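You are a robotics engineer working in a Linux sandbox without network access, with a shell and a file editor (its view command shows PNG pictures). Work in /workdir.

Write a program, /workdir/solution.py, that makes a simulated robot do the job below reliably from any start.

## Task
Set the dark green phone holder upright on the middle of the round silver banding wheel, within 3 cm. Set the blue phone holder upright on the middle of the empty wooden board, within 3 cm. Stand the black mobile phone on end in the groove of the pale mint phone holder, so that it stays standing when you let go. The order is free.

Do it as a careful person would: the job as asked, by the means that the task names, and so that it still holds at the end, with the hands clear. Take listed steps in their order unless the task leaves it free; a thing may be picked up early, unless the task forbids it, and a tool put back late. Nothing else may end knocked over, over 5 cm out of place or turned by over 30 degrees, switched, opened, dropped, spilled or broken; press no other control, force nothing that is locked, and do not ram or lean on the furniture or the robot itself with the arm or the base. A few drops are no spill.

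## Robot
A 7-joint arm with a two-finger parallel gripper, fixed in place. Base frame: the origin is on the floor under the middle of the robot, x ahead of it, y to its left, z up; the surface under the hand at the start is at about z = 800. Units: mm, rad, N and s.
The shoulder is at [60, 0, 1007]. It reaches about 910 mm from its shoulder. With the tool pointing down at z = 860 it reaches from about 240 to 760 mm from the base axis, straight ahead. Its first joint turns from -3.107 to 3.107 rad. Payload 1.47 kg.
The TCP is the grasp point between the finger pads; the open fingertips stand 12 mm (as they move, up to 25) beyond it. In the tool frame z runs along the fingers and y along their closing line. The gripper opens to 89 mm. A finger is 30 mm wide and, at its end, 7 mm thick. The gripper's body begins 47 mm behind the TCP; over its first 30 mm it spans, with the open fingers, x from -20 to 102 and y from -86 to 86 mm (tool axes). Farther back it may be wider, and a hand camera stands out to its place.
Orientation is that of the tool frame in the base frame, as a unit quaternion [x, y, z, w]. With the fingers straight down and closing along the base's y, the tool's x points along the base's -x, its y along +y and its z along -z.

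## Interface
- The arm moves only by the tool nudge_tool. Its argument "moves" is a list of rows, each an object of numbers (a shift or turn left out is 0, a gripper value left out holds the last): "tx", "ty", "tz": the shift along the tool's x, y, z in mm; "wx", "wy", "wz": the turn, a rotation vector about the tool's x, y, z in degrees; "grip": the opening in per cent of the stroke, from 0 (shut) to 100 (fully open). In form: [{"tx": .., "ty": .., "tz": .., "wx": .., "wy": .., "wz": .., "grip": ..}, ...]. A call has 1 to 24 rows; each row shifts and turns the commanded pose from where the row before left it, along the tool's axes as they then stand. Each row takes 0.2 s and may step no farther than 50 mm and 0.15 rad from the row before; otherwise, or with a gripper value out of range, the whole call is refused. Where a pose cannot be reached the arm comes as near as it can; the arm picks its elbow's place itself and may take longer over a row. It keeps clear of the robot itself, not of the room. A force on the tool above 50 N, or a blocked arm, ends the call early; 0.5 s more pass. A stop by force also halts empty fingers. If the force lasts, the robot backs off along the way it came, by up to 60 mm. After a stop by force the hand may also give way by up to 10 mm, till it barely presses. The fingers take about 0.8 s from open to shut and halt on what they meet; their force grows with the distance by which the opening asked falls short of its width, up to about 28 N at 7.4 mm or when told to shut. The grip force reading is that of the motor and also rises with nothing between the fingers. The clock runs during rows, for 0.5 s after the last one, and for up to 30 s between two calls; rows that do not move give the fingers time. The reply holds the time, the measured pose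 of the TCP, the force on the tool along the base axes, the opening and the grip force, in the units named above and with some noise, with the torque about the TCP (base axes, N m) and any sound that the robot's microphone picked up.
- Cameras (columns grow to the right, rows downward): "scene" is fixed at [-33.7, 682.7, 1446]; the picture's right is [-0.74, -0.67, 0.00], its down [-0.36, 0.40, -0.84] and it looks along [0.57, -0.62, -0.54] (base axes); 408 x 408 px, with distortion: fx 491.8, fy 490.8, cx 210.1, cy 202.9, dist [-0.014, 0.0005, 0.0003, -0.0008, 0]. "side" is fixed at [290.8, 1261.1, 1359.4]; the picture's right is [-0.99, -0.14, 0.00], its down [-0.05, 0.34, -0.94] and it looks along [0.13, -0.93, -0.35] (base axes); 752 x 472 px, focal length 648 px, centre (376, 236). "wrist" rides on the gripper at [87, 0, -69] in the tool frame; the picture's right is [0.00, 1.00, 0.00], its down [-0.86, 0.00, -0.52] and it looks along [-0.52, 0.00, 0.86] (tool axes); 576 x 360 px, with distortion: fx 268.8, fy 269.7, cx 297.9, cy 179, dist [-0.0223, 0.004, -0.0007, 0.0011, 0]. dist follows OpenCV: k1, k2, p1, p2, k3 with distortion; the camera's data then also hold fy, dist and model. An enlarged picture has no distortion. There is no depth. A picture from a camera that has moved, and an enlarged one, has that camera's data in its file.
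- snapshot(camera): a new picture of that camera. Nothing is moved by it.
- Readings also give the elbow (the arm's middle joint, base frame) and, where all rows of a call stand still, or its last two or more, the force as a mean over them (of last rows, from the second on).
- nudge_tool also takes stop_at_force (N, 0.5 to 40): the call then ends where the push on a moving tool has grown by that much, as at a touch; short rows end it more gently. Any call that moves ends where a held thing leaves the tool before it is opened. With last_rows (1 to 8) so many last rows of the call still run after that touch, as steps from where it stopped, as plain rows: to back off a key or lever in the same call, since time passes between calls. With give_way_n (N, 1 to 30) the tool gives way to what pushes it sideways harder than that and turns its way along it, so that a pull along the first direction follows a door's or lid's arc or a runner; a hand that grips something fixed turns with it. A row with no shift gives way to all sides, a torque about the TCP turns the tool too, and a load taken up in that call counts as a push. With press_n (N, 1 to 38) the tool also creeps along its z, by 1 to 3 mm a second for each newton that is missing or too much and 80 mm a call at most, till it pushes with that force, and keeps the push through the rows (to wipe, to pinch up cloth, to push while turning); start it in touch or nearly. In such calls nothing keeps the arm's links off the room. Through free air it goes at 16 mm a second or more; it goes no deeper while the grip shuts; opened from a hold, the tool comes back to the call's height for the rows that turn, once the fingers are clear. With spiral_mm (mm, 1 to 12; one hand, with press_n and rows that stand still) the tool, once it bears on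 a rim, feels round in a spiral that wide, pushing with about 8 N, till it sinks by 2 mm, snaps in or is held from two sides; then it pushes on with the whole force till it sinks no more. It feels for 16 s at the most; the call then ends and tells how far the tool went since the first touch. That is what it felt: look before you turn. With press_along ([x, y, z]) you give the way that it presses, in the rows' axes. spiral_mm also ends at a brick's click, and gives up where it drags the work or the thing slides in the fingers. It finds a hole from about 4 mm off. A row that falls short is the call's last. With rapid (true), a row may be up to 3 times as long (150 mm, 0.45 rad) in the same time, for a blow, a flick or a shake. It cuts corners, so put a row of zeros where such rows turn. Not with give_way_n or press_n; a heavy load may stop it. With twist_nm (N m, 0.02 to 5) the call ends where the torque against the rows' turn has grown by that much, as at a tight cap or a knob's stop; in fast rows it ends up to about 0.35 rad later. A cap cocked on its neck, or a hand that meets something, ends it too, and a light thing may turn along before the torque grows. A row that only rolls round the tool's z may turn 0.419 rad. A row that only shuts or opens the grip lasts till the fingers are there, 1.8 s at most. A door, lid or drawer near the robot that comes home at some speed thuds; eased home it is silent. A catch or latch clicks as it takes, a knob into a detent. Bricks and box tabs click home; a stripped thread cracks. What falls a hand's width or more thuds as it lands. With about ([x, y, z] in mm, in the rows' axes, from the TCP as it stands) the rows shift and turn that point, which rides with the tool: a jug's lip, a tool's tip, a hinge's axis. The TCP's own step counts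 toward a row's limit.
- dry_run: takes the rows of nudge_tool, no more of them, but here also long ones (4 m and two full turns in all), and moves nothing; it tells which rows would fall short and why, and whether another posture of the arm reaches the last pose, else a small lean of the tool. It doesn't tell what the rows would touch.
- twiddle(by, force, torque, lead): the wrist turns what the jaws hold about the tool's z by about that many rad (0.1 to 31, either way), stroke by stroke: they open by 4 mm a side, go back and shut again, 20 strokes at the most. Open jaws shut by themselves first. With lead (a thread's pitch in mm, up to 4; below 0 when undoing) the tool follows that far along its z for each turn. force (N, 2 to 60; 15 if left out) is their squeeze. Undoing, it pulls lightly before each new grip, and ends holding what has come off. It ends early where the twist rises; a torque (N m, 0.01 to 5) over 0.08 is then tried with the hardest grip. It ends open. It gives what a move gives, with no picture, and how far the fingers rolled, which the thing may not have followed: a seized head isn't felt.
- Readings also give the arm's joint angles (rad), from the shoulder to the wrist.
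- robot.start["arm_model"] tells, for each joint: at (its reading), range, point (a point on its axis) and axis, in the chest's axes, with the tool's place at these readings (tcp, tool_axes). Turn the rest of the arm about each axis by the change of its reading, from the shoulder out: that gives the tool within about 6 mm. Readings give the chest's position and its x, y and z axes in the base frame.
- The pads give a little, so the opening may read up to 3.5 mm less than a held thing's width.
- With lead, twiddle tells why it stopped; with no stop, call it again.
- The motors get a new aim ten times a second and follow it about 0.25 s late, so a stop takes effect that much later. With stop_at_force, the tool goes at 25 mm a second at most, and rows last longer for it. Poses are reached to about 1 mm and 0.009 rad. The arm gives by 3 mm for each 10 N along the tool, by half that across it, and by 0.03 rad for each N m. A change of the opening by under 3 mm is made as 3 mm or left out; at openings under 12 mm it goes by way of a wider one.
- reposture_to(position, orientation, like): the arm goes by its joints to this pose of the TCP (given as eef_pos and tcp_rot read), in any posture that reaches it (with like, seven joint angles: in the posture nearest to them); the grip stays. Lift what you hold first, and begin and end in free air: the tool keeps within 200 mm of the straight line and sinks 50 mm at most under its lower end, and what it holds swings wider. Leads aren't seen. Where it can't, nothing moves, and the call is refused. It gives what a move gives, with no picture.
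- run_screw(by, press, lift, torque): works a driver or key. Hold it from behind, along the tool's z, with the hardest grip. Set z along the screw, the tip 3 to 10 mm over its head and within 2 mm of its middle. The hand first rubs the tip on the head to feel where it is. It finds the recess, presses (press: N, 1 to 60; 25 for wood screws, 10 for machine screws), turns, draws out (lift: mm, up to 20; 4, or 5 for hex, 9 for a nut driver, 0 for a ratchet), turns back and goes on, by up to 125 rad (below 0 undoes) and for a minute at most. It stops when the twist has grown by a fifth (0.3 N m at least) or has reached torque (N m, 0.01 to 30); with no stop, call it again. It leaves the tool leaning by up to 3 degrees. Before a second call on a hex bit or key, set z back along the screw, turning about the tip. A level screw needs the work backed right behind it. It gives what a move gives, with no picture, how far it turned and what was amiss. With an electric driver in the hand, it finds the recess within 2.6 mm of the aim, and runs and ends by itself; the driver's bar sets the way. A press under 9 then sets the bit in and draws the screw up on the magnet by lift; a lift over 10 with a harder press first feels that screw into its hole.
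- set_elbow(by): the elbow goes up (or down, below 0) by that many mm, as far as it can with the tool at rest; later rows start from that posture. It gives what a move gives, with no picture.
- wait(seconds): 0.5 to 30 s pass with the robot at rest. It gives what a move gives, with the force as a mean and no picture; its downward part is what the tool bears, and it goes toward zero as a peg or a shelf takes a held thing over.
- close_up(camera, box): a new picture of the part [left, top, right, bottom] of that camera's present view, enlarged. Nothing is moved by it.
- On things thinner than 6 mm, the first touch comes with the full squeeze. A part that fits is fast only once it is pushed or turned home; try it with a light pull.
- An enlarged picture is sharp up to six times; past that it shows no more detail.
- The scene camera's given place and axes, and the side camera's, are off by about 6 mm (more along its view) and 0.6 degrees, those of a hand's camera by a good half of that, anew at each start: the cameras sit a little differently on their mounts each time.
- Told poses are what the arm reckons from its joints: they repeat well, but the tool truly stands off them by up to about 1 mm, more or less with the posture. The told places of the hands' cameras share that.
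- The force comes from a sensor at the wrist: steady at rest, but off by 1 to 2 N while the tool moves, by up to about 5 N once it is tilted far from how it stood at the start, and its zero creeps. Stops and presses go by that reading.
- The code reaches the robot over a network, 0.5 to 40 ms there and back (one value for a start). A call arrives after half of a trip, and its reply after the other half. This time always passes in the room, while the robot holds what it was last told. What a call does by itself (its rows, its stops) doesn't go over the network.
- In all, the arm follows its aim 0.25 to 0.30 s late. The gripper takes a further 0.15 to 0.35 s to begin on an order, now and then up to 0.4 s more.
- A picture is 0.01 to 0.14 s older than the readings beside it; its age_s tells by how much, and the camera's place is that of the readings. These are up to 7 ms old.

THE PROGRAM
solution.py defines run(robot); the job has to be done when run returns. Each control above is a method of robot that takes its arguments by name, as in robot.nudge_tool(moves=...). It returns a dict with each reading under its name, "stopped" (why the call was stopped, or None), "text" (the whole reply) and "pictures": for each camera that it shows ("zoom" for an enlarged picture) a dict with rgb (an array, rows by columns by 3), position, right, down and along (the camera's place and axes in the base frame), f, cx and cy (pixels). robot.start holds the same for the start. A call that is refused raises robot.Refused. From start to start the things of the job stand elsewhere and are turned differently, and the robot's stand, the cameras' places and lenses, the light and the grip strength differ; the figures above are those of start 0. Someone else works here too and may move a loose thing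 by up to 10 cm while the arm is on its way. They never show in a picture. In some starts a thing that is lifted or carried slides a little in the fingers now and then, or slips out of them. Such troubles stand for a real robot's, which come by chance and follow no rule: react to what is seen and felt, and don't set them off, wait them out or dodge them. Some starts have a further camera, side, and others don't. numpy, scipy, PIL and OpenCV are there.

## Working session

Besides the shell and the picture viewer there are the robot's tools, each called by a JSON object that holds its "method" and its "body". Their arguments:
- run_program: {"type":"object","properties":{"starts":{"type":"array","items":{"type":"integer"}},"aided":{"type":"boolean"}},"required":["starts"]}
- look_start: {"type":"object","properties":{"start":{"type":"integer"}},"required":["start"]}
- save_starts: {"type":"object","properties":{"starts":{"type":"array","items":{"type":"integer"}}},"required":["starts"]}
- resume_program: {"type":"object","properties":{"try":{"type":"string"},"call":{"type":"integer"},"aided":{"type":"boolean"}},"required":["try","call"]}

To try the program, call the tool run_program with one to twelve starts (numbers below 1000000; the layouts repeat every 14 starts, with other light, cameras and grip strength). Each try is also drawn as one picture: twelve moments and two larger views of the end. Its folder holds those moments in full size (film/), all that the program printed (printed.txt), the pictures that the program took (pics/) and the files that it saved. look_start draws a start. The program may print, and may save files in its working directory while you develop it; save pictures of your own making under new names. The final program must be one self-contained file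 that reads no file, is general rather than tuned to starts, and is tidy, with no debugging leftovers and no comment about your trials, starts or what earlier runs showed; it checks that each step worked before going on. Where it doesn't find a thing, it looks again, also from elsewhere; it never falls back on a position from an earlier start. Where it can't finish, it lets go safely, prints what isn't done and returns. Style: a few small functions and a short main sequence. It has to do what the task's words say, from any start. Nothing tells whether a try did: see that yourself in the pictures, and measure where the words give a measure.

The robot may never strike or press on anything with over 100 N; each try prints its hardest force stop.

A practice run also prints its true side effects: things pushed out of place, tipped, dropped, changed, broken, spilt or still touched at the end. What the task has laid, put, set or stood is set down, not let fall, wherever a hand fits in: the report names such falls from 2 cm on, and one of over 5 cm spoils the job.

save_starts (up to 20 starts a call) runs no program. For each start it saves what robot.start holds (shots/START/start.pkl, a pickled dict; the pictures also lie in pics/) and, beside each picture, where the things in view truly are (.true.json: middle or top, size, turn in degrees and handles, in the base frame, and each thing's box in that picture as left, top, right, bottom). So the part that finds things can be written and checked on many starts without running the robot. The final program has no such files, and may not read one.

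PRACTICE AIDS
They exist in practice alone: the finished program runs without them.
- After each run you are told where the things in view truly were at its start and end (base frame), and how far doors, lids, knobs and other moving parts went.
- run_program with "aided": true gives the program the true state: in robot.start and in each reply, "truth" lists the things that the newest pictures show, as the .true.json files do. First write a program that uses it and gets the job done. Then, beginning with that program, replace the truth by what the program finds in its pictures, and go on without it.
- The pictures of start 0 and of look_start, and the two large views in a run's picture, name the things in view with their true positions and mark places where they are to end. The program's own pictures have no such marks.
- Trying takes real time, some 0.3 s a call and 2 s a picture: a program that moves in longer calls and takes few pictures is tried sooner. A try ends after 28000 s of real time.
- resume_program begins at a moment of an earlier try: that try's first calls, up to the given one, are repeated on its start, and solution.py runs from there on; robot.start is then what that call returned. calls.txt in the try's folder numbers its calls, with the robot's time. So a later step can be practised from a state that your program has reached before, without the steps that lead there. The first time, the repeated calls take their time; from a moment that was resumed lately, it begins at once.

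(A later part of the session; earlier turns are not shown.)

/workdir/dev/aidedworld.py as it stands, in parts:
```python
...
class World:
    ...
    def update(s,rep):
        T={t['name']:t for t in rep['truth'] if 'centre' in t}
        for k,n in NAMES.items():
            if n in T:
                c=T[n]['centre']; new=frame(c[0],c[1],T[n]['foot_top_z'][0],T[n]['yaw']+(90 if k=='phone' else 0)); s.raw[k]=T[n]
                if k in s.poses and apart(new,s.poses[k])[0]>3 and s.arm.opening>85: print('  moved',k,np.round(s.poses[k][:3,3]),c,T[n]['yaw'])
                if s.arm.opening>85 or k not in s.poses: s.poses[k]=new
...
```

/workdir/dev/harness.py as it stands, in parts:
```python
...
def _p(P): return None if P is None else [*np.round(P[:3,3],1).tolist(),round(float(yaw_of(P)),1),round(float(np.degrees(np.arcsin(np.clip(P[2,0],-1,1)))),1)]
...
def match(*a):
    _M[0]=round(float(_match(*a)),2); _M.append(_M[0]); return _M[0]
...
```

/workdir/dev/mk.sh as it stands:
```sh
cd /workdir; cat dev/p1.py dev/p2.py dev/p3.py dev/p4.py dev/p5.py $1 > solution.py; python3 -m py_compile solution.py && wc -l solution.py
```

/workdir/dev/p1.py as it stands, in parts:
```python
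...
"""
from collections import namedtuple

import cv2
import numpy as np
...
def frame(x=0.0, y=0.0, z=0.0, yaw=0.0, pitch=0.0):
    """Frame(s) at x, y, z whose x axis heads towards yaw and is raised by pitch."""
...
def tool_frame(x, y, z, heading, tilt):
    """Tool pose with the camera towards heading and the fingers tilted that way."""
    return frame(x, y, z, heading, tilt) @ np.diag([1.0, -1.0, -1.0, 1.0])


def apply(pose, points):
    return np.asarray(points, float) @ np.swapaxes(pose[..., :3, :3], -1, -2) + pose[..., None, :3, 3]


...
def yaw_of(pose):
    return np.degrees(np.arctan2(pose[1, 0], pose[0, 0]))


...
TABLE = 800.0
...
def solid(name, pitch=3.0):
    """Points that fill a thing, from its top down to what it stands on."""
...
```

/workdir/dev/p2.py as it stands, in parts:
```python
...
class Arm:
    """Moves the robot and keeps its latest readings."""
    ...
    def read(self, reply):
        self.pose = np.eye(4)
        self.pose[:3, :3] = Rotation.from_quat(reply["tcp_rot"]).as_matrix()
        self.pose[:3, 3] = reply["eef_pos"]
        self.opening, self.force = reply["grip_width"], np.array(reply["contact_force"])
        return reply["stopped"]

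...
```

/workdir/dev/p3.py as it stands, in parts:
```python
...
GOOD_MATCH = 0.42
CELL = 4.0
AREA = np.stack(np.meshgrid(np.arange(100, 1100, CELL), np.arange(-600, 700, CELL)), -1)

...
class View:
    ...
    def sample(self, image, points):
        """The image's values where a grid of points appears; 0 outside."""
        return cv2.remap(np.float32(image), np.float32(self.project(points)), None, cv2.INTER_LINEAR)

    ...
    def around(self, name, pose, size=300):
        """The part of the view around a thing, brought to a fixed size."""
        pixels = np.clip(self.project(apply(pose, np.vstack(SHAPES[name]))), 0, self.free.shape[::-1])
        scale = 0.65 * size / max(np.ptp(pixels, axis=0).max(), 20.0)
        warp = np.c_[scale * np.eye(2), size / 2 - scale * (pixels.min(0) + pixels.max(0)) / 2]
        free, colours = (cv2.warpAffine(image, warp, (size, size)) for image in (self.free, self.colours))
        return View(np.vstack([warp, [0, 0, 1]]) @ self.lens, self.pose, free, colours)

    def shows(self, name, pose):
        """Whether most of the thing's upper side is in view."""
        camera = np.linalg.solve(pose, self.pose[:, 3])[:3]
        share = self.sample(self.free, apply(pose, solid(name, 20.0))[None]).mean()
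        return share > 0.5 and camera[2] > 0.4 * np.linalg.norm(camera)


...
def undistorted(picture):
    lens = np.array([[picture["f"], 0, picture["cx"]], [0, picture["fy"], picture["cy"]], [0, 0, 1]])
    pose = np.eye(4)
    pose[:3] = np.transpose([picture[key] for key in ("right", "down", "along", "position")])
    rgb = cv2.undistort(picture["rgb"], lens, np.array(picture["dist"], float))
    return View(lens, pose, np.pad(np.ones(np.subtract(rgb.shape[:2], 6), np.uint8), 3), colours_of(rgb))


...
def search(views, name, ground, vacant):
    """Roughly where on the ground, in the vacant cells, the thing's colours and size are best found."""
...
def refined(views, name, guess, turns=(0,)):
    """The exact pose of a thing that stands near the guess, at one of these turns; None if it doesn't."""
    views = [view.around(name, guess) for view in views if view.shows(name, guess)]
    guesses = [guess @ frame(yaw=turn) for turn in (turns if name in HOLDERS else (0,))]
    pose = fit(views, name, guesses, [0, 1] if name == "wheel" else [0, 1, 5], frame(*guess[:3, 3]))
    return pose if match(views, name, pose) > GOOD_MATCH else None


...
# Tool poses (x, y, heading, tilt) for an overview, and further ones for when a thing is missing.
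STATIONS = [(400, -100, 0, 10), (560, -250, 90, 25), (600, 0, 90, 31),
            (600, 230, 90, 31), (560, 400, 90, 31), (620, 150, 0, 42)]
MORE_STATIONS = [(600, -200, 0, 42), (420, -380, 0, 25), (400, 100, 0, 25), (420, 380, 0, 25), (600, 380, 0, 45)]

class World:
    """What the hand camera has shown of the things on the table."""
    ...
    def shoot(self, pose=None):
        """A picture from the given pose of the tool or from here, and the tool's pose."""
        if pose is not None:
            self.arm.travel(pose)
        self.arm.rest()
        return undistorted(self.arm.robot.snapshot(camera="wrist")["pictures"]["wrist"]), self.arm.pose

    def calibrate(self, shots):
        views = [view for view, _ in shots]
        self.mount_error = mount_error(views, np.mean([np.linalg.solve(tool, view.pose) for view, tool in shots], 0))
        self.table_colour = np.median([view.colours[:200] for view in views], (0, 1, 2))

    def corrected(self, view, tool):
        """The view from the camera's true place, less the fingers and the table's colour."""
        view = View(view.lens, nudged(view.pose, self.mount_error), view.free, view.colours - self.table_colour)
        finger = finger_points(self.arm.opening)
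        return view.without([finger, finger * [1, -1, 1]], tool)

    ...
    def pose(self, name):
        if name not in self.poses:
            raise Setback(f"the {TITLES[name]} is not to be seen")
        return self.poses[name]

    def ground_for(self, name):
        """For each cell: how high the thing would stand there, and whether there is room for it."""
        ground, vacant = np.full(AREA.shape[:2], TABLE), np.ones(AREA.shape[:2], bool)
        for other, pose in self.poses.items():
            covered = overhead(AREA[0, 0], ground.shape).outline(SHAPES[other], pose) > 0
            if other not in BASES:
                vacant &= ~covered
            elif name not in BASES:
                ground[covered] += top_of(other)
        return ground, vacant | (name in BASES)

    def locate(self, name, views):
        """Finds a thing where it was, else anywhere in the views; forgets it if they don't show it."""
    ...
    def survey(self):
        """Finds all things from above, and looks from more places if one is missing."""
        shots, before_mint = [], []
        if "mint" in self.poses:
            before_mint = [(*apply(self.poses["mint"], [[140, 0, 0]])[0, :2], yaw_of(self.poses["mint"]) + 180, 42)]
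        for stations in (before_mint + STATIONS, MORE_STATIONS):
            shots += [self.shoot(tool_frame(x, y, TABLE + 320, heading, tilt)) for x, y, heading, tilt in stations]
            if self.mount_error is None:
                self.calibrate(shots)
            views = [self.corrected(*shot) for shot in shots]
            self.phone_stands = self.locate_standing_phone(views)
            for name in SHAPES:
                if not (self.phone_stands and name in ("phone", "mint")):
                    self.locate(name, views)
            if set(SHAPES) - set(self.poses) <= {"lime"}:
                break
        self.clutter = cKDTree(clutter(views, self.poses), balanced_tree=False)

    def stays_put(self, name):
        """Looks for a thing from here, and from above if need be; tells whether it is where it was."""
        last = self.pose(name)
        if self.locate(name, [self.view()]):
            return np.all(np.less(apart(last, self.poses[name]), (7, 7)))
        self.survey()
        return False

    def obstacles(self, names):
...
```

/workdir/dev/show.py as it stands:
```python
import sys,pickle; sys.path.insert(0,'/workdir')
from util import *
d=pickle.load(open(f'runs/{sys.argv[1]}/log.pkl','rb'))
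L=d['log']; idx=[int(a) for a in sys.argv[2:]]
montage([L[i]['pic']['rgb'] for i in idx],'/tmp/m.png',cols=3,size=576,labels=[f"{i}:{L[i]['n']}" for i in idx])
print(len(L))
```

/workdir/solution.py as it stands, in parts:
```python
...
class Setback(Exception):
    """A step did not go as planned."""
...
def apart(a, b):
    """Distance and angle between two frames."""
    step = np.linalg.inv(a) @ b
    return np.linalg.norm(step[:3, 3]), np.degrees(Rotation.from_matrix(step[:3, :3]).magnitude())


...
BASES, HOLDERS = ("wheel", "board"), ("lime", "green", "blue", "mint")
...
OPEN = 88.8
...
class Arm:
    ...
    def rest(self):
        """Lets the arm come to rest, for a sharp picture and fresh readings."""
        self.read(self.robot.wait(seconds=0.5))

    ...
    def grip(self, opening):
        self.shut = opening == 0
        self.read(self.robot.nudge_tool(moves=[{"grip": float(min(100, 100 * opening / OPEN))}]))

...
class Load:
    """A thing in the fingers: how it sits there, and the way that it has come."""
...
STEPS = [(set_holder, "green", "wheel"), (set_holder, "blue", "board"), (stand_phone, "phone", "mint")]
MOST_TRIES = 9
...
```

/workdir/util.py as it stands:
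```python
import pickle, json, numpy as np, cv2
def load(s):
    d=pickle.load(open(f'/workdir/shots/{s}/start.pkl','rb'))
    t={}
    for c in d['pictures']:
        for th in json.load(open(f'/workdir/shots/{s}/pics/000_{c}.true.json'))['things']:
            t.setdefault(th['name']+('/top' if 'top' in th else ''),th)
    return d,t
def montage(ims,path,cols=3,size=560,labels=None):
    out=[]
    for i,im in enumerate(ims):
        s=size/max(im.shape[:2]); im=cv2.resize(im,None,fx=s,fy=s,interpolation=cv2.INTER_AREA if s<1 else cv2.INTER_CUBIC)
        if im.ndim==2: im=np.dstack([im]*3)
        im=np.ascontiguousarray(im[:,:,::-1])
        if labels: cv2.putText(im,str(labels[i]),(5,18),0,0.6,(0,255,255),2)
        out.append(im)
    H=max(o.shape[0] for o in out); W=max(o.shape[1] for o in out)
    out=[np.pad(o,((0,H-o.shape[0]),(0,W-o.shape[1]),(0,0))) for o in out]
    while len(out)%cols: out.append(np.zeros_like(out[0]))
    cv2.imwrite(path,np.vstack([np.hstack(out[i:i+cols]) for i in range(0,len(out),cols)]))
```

```bash
cd /workdir; cat > dev/off2.py <<'EOF'
import sys,pickle,glob,time; sys.path.insert(0,'/workdir')
from util import *
import numpy as np
np.set_printoptions(suppress=True,precision=2,linewidth=190)
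g={}
for p in ('p1','p2','p3','p4','p5'): exec(compile(open(f'/workdir/dev/{p}.py').read(),p,'exec'),g)
globals().update({k:v for k,v in g.items() if not k.startswith('__')})
class FakeRobot:
    def __init__(s,start): s.start=start
def toolof(l):
    T=np.eye(4); T[:3,:3]=Rotation.from_quat(l['read']['tcp_rot']).as_matrix(); T[:3,3]=l['read']['eef_pos']; return T
class Run:
    def __init__(s,run,n0=6):
        s.d=pickle.load(open(f'/workdir/runs/{run}/log.pkl','rb')); s.L=s.d['log']
        s.arm=Arm(FakeRobot(s.d['start'])); s.w=World(s.arm)
        s.w.calibrate([(undistorted(l['pic']),toolof(l)) for l in s.L[:n0]])
    def view(s,i):
        l=s.L[i]; s.arm.opening=l['read']['grip_width']; return s.w.corrected(undistorted(l['pic']),toolof(l))
    def views(s,idx): return [s.view(i) for i in idx]
def P(p): return None if p is None else [*np.round(p[:3,3],1).tolist(),round(float(yaw_of(p)),1),round(float(np.degrees(np.arcsin(np.clip(p[2,0],-1,1)))),1)]
EOF
cat > /tmp/a.py <<'EOF'
import sys; sys.path.insert(0,'/workdir/dev')
from off2 import *
r=Run('008_start24')
last=frame(643.9,-370.5,800)
for idx in (range(0,6),range(14,21),range(23,30)):
    V=r.views(idx); print([v.shows('wheel',last) for v in V],[round(float(v.sample(v.free,apply(last,solid('wheel',20.))[None]).mean()),2) for v in V])
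    A=[v.around('wheel',last) for v in V if v.shows('wheel',last)]
    print(P(refined(V,'wheel',last)), match(A,'wheel',last))
print(r.w.mount_error)
EOF
python3 /tmp/a.py; python3 dev/show.py 008_start24 14 15 16 23 24 25 26 27 28
```

```text
[np.False_, np.True_, np.False_, np.False_, np.False_, np.False_] [0.0, 0.91, 0.0, 0.0, 0.0, 0.01]
[643.9, -370.4, 800.0, 0.0, 0.0] 0.9511639186876413
[np.False_, np.False_, np.True_, np.False_, np.False_, np.False_, np.False_] [0.0, 0.0, 0.91, 0.0, 0.0, 0.0, 0.01]
[643.6, -370.1, 800.0, 0.0, 0.0] 0.673359099721803
[np.False_, np.False_, np.False_, np.False_, np.False_, np.False_, np.False_] [0.0, 0.0, 0.4, 0.0, 0.0, 0.0, 0.01]
None 0.0
[ 2.94  0.03  2.55 -0.03  0.89 -0.05]
90
```

View /tmp/m.png

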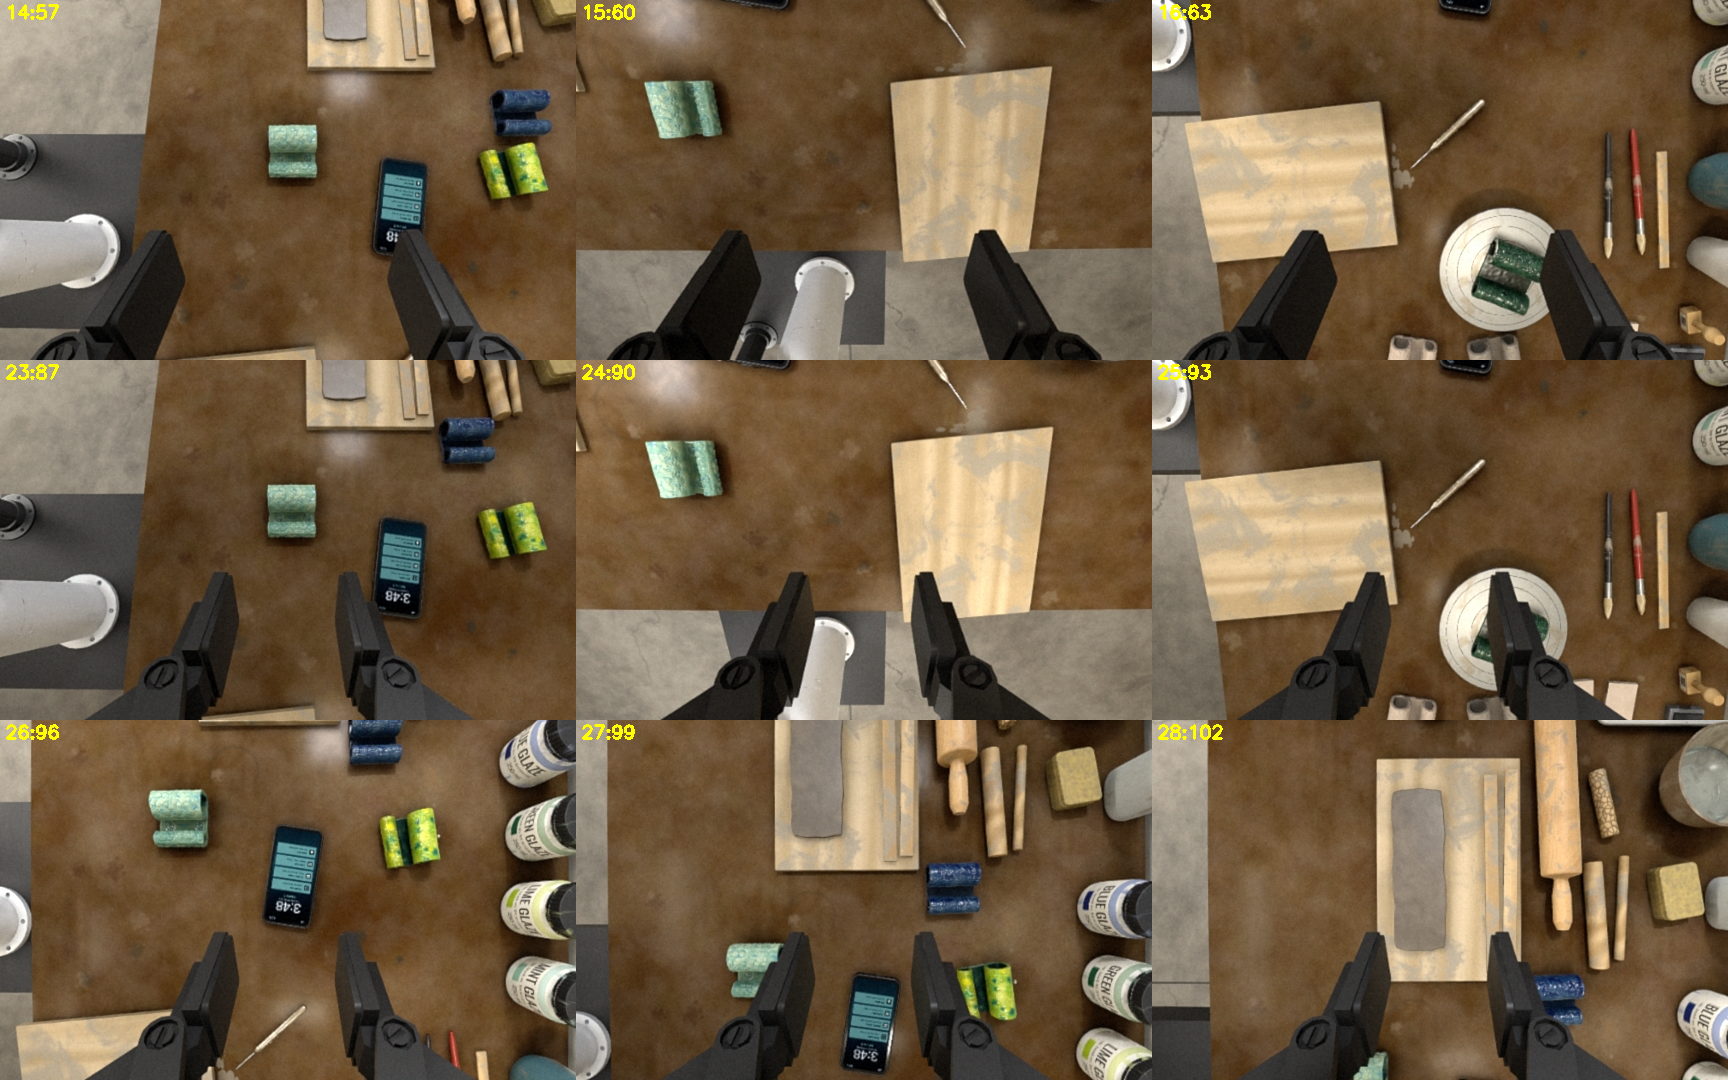

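```bash
cd /workdir; cut -c1-170 runs/008_start17/events.txt | grep "phone\|SETB\|confirm mint\|standing" | tail -14; sed -n '160,174p' runs/008_start17/calls.txt | cut -c1-200; python3 - <<'EOF'
import pickle,glob
for d in sorted(glob.glob('/workdir/runs/00[678]_*')):
    D=pickle.load(open(d+'/log.pkl','rb')); C=D['calls']
    import numpy as np
    t0=None
    for i,c in enumerate(C):
        if c['name']=='nudge_tool' and c['kw']['moves']==[{'grip':0.0}]: t0=c['rep']['clock']; path=0; p=np.array(c['rep']['eef_pos']); p0=p; w=c['rep']['grip_width']
        elif t0 is not None and 'eef_pos' in c['rep']:
            q=np.array(c['rep']['eef_pos']); path+=np.linalg.norm(q-p); p=q
            if c['rep'].get('stopped') and 'left' in c['rep']['stopped']:
                print(d[-11:],c['n'],'w',w,'t since grip %.1f path %.0f rise %.0f'%(c['rep']['clock']-t0,path,q[2]-p0[2]),c['rep']['grip_width']); t0=None
EOF
```

```text
136 182.0 standing False [636.2, 253.8, 800.0, 86.8, 0.0] 0.0
136 182.0 locate phone 7 [636.2, 253.8, 800.0, 86.7, 0.0] 0.82
140 194.7 plan phone at [-13.0, 0.0, 20.0] head 0 tilt -9 turn 3 lift 66 cpu 1.1
145 201.9 locate phone 1 [636.7, 254.0, 800.0, 86.8, 0.0] 0.86
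149 205.2 locate phone 1 [636.7, 253.9, 800.0, 86.9, 0.0] 0.85
155 212.6 check phone [636.0, 252.8, 863.5, 87.1, 0.3] slide [-0.5, 2.1] 0.4 0.86 77.1 27.4 Fz -1.8
158 217.3 check phone [535.5, 365.9, 858.9, 89.0, -2.5] slide [0.5, 4.5] 2.0 0.87 76.8 27.9 Fz -1.9
161 223.0 check phone [480.6, 396.4, 927.8, 89.7, 57.3] slide [0.6, 5.0] 2.1 0.86 76.8 27.8 Fz -1.6
164 226.1 check phone [480.2, 360.1, 942.5, 90.9, 86.4] slide [-0.0, 4.9] 1.8 0.86 76.8 28.0 Fz -1.2
166 227.3 check phone [480.1, 360.5, 942.2, 90.9, 86.3] slide [-0.1, 5.3] 1.8 0.86 76.8 27.7 Fz -1.3
166 227.3 confirm mint [0.95, 0.94]
170 234.7 check phone [480.6, 361.5, 880.7, 91.1, 84.0] slide [-5.2, 5.9] 4.3 0.84 76.8 27.9 Fz 0.9
171 236.8 SETBACK a move was stopped: stopped in row 7: the held thing left the tool; the commanded pose is now the measured one
195 263.6 standing True [477.4, 384.1, 876.1, 89.6, 66.0] 0.72
160 223.0 s wait
161 223.0 s snapshot
162 225.1 s nudge_tool
163 226.1 s wait
164 226.1 s snapshot
165 227.3 s wait
166 227.3 s snapshot
167 231.6 s nudge_tool
168 233.7 s nudge_tool
169 234.7 s wait
170 234.8 s snapshot
171 236.8 s nudge_tool
172 237.8 s wait
173 239.9 s nudge_tool
174 241.7 s nudge_tool
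/006_start0 155 w 77.2 t since grip 1.5 path 44 rise 44 66.8
007_start12 155 w 76.8 t since grip 1.7 path 38 rise 38 0.0
/007_start5 151 w 77.2 t since grip 7.8 path 145 rise 64 61.5
/007_start8 34 w 73.2 t since grip 2.9 path 89 rise 89 31.9
008_start17 171 w 77.1 t since grip 27.4 path 393 rise 60 36.5
008_start20 46 w 73.2 t since grip 5.4 path 170 rise 74 57.1
008_start21 34 w 73.6 t since grip 1.6 path 57 rise 57 62.8
008_start21 136 w 74.0 t since grip 4.8 path 147 rise 39 58.8
008_start22 85 w 74.2 t since grip 4.9 path 191 rise 38 56.2
008_start24 141 w 74.2 t since grip 8.5 path 258 rise 44 0.0
008_start24 240 w 77.2 t since grip 2.8 path 65 rise 65 1.3
008_start25 33 w 73.2 t since grip 1.9 path 47 rise 47 40.0
008_start25 136 w 74.4 t since grip 2.0 path 34 rise 34 0.0
008_start25 229 w 76.8 t since grip 5.5 path 130 rise 66 30.0
```

```bash
cd /workdir; python3 - <<'EOF'
import re,glob
for d in sorted(glob.glob('/workdir/runs/00[678]_*'),key=lambda s:int(s.split('start')[1])):
    out=[];cur=None
    for line in open(d+'/events.txt'):
        w=line.split()
        if len(w)>3 and w[2]=='plan': cur=[w[3][0]]; out.append(cur)
        if len(w)>3 and w[2]=='check':
            m=re.search(r'slide \[(.*?), (.*?)\] (\S+)',line); cur.append((float(m[1]),float(m[2]),float(m[3])))
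    s=''
    for c in out:
        if len(c)>1:
            z=[v[1] for v in c[1:]]; x=[v[0] for v in c[1:]]
            s+=' | '+c[0]+' z '+' '.join('%.0f'%v for v in z)+' x%.0f a%.0f'%(max(x,key=abs),max(v[2] for v in c[1:]))
    print(d.split('start')[1],s.replace('-0','0'))
EOF
```

```text
0  | g z 0 0 1 1 1 1 x-1 a2 | b z 0 1 0 1 1 1 2 x-3 a2 | p z 0 0 0 1 1 0 x-2 a0
1  | g z 0 0 2 3 2 2 3 x1 a3 | b z -1 -1 -2 -1 -1 0 -1 x2 a1 | p z 1 0 0 -1 0 0 0 x-6 a1
2  | g z 0 0 1 1 1 1 x-1 a2 | b z 0 3 0 1 1 1 2 x-2 a8 | p z 1 1 0 1 0 0 x-1 a1
3  | g z 1 0 1 1 1 1 1 x-2 a2 | b z 0 1 1 1 1 1 1 x-1 a3 | p z 1 1 0 1 1 -1 x-1 a1
4  | g z 0 0 0 2 1 0 1 x-2 a7 | b z 0 0 0 1 0 0 0 x-2 a3 | p z 0 -1 -1 -1 0 0 0 0 x3 a1
5  | g z 1 1 1 1 2 x-1 a2 | b z -1 0 4 5 5 5 x-1 a2 | p z 0 x1 a0 | p z 0 0 0 0 0 -1 x1 a1
6  | g z 1 1 1 2 1 2 1 x-1 a3 | b z 0 0 0 0 0 0 1 1 x-1 a3 | p z 1 0 0 -1 -1 -1 -2 x-1 a1
7  | g z 6 5 6 6 5 x-1 a8 | b z 1 1 2 2 2 2 1 2 x-2 a5 | p z 0 0 0 0 1 1 1 x-1 a0
8  | g z 2 2 4 4 3 3 x-3 a6 | b z 0 1 1 1 1 1 x-2 a1 | p z 1 1 1 0 0 1 0 x-2 a0
9  | g z 2 0 0 1 1 2 x-1 a2 | b z 1 1 1 0 1 2 2 1 x-2 a1 | p z 1 2 2 2 2 2 1 x1 a1
10  | g z 2 3 8 8 7 8 x-2 a8 | b z 2 1 2 1 2 2 2 x-2 a1 | p z 1 1 0 1 0 1 1 0 x0 a1
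11  | g z 0 0 0 0 1 1 1 1 x-1 a2 | b z 0 1 0 1 0 -1 -1 1 x-4 a8 | p z 0 -1 0 0 -1 -1 0 0 -1 x1 a1
12  | g z 6 6 7 6 6 6 x-3 a9 | b z 5 3 2 2 2 2 2 x-3 a10 | p z 1 1 3 3 3 4 x-4 a3
13  | g z 1 2 1 2 3 2 2 x-2 a6 | b z 1 0 1 1 0 -1 0 -1 x-2 a7 | p z 0 -1 0 -1 -1 -1 -2 x0 a0
14  | g z 0 0 2 1 2 2 x-1 a2 | b z 0 0 0 2 1 1 2 x-3 a3 | p z 0 1 0 2 1 0 x-1 a1
15  | g z 2 2 2 3 2 3 2 x-2 a2 | b z 1 0 -1 1 0 0 0 x-2 a3 | p z 0 0 1 1 1 0 0 x-1 a0
16  | g z -1 -1 0 0 0 0 x-1 a3 | b z -1 3 0 -1 0 0 0 x-2 a7 | p z 0 -1 0 0 1 1 x-1 a1
17  | g z 1 1 1 2 2 2 3 x-1 a3 | b z 2 2 2 2 2 2 2 x1 a6 | p z 2 4 5 5 5 6 x-5 a4
18  | g z -1 0 0 2 1 2 2 x-1 a3 | b z 2 2 2 1 1 1 2 x-2 a3 | p z 1 1 1 1 0 0 1 0 x-1 a1
19  | g z 0 0 1 1 1 x-1 a2 | b z 0 0 0 3 2 2 x-2 a6 | p z 0 0 -1 -1 0 0 -1 x-1 a1
20  | g z 0 x-1 a2 | g z 0 0 6 6 6 6 x-2 a7 | b z -1 0 0 0 1 1 1 1 x-2 a4 | p z -1 0 -1 -1 -1 -1 -1 x-1 a0
21  | g z 5 5 7 6 7 x-1 a6 | b z 1 x0 a0 | b z 2 2 3 3 3 3 4 3 x-2 a5 | p z 0 0 0 0 1 0 0 x0 a1
22  | g z 2 3 3 4 3 x-2 a4 | b z 1 x0 a1 | b z 1 1 0 0 1 x-1 a3 | p z 1 1 4 3 3 3 2 x-1 a2
23  | g z 0 1 1 2 2 3 x-1 a4 | b z 0 1 1 1 1 1 1 2 x-4 a2 | p z 0 1 0 0 1 0 0 x-2 a1
24  | g z 3 3 5 5 5 5 x3 a12 | b z 0 -1 x-1 a1 | b z -8 -9 -8 -9 -9 -9 -9 x5 a3 | p z 1 1 2 1 0 1 1 1 x-6 a1
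25  | g z 2 2 1 0 2 3 2 1 x-2 a7 | p z 1 x0 a0 | p z 0 1 1 1 3 3 3 3 2 x1 a2
```

```bash
cd /workdir; cp -r dev /tmp/dev_v1; sh dev/mk.sh; cp solution.py dev/solution_v1.py; python3 - <<'EOF'
import re
def sub(f,a,b):
    s=open(f).read(); assert s.count(a)==1,(f,a,s.count(a)); open(f,'w').write(s.replace(a,b))
sub('dev/p3.py','''        """Looks for a thing from here, and from above if need be; tells whether it is where it was."""
        last = self.pose(name)
        if self.locate(name, [self.view()]):
            return np.all(np.less(apart(last, self.poses[name]), (7, 7)))
        self.survey()
        return False
''','''        """Looks for a thing from here; tells whether it is where it was."""
        last = self.pose(name)
        self.locate(name, [self.view()])
        return np.all(np.less(apart(last, self.pose(name)), (7, 7)))
''')
sub('dev/p3.py','''        return ground, vacant | (name in BASES)''','''        return ground, (vacant | (name in BASES)) & (np.linalg.norm(AREA, axis=-1) > ROBOT_RADIUS)''')
sub('dev/p3.py','''CELL = 4.0
''','''ROBOT_RADIUS = 170.0
CELL = 4.0
''')
sub('dev/p3.py','''STATIONS = [(400, -100, 0, 10), (560, -250, 90, 25), (600, 0, 90, 31),
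            (600, 230, 90, 31), (560, 400, 90, 31), (620, 150, 0, 42)]''','''STATIONS = [(400, -100, 0, 10), (500, -440, 90, 25), (560, -250, 90, 25), (600, 0, 90, 31),
            (600, 230, 90, 31), (560, 400, 90, 31), (620, 150, 0, 42)]''')
EOF
cat > dev/drop.py <<'EOF'

# forced drop (practice only)
_CASES={}
_carry=Load.carry; _dropped=[False]
def _cy(s,poses):
    k=_CASE[1]
    if _dropped[0] or len(poses)<20: return _carry(s,poses)
    _dropped[0]=True
    if callable(k): k=k(s,poses)
    _carry(s,poses[:k+1]); print('dropping at',k,_p(s.pose()))
    s.arm.grip(OPEN); s.arm.rest(); raise Setback('dropped')
Load.carry=_cy
_run2=run
def run(robot):
    global _CASE,STEPS,MOST_TRIES
    import os
    n=int(os.getcwd().split('start')[-1]) if 'start' in os.getcwd() else None
    print(os.getcwd())
    _CASE=_CASES[n]; STEPS=[s for s in STEPS if s[1]==_CASE[0]]; MOST_TRIES=_TRIES
    _run2(robot)
EOF
cat > /tmp/cases.py <<'EOF'
_CASES={0:('phone',19),1:('phone',20),2:('phone',21),3:('phone',22),4:('phone',23),5:('phone',25),6:('phone',15)}; _TRIES=1
EOF
sh dev/mk.sh "dev/harness.py dev/drop.py /tmp/cases.py"; head -c 1500 runs/008_start25/printed.txt | head -3; ls runs/008_start25
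```

```text
950 solution.py
1031 solution.py
  stopped 33 stopped in row 6: the held thing left the tool; the commande
Setback: a move was stopped: stopped in row 6: the held thing left the tool; the commanded pose is now the measured one
  stopped 136 stopped in row 4: the held thing left the tool; the commande
calls.txt
events.txt
film
film.png
log.pkl
pics
printed.txt
solution.py
```

{"method": "run_program", "body": {"starts": [0], "aided": true}}

```text
start 0: the program ran to its end; ended at 15 s after 18 calls; force stops 0; side effects: none; picture: runs/009_start0/film.png
truly, at the start (base frame, mm): dark green phone holder middle [589.0, 169.0, 817.0], turned -41.0 degrees; banding wheel top top [640.0, -170.0, 860.0], turned -90.0 degrees; blue phone holder middle [715.0, 147.0, 818.0], turned 52.0 degrees; ware board top [344.0, 82.0, 812.0], turned 90.0 degrees; mobile phone middle [556.0, 351.0, 805.0], turned -8.0 degrees; mint phone holder groove top [430.0, 350.0, 806.0], turned -90.0 degrees; banding wheel middle [640.0, -170.0, 854.0], turned to 0.0 degrees (shut 0.0, open 360.0); bisque phone holder middle [500.0, -349.0, 818.0], turned -10.0 degrees; ware board middle [344.0, 82.0, 806.0], turned 90.0 degrees; banding wheel base middle [640.0, -170.0, 820.0], turned -90.0 degrees; needle tool middle [561.0, 21.0, 805.0], turned -138.0 degrees; damp clay phone holder middle [639.0, -351.0, 819.0], turned 10.0 degrees
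truly, at the end (base frame, mm): dark green phone holder middle [589.0, 169.0, 817.0], turned -41.0 degrees; banding wheel top top [640.0, -170.0, 860.0], turned -90.0 degrees; blue phone holder middle [715.0, 147.0, 818.0], turned 52.0 degrees; ware board top [344.0, 82.0, 812.0], turned 90.0 degrees; mobile phone middle [556.0, 351.0, 805.0], turned -8.0 degrees; mint phone holder groove top [430.0, 350.0, 806.0], turned -90.0 degrees; needle tool middle [561.0, 21.0, 805.0], turned -138.0 degrees; ware board middle [344.0, 82.0, 806.0], turned 90.0 degrees; banding wheel middle [640.0, -170.0, 854.0], turned to 0.0 degrees (shut 0.0, open 360.0); banding wheel base middle [640.0, -170.0, 820.0], turned -90.0 degrees; black glaze brush middle [814.0, -75.0, 806.0], turned -87.0 degrees; bisque phone holder middle [500.0, -349.0, 818.0], turned -10.0 degrees; mint phone holder middle [430.0, 358.0, 820.0], turned -90.0 degrees
truly, parts that move: banding wheel turns from 0 (shut) to 360 (open) degrees: 0 at the start, 0 to 0 on the way, 0 at the end
/workdir/runs/009_start0
  refused 6 reposture_to it found no way there; nothing moved
  refused 8 reposture_to it found no way there; nothing moved
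Setback: it found no way there; nothing moved
  refused 14 reposture_to it found no way there; nothing moved
  refused 16 reposture_to it found no way there; nothing moved
Setback: it found no way there; nothing moved
Not done: the phone is not on the mint holder.
```

```bash
cd /workdir; cat > dev/sub.py <<'EOF'
def sub(f,a,b):
    f='/workdir/dev/'+f; s=open(f).read(); assert s.count(a)==1,(f,a,s.count(a)); open(f,'w').write(s.replace(a,b))
EOF
python3 - <<'EOF'
import sys; sys.path.insert(0,'/workdir/dev')
from sub import sub
sub('p3.py','''STATIONS = [(400, -100, 0, 10), (500, -440, 90, 25), (560, -250, 90, 25)''','''STATIONS = [(400, -100, 0, 10), (520, -400, 0, 25), (560, -250, 90, 25)''')
sub('p3.py','''MORE_STATIONS = [(600, -200, 0, 42), (420, -380, 0, 25), ''','''MORE_STATIONS = [(600, -200, 0, 42), (340, -330, 0, 25), ''')
sub('p3.py','''            shots += [self.shoot(tool_frame(x, y, TABLE + 320, heading, tilt)) for x, y, heading, tilt in stations]
''','''            for x, y, heading, tilt in stations:
                with suppress(self.arm.robot.Refused):
                    shots.append(self.shoot(tool_frame(x, y, TABLE + 320, heading, tilt)))
''')
sub('p1.py','''from collections import namedtuple
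''','''from collections import namedtuple
from contextlib import suppress
''')
sub('drop.py','''    print(os.getcwd())
''','')
EOF
sh dev/mk.sh "dev/harness.py dev/drop.py /tmp/cases.py"
```

```text
1033 solution.py
```

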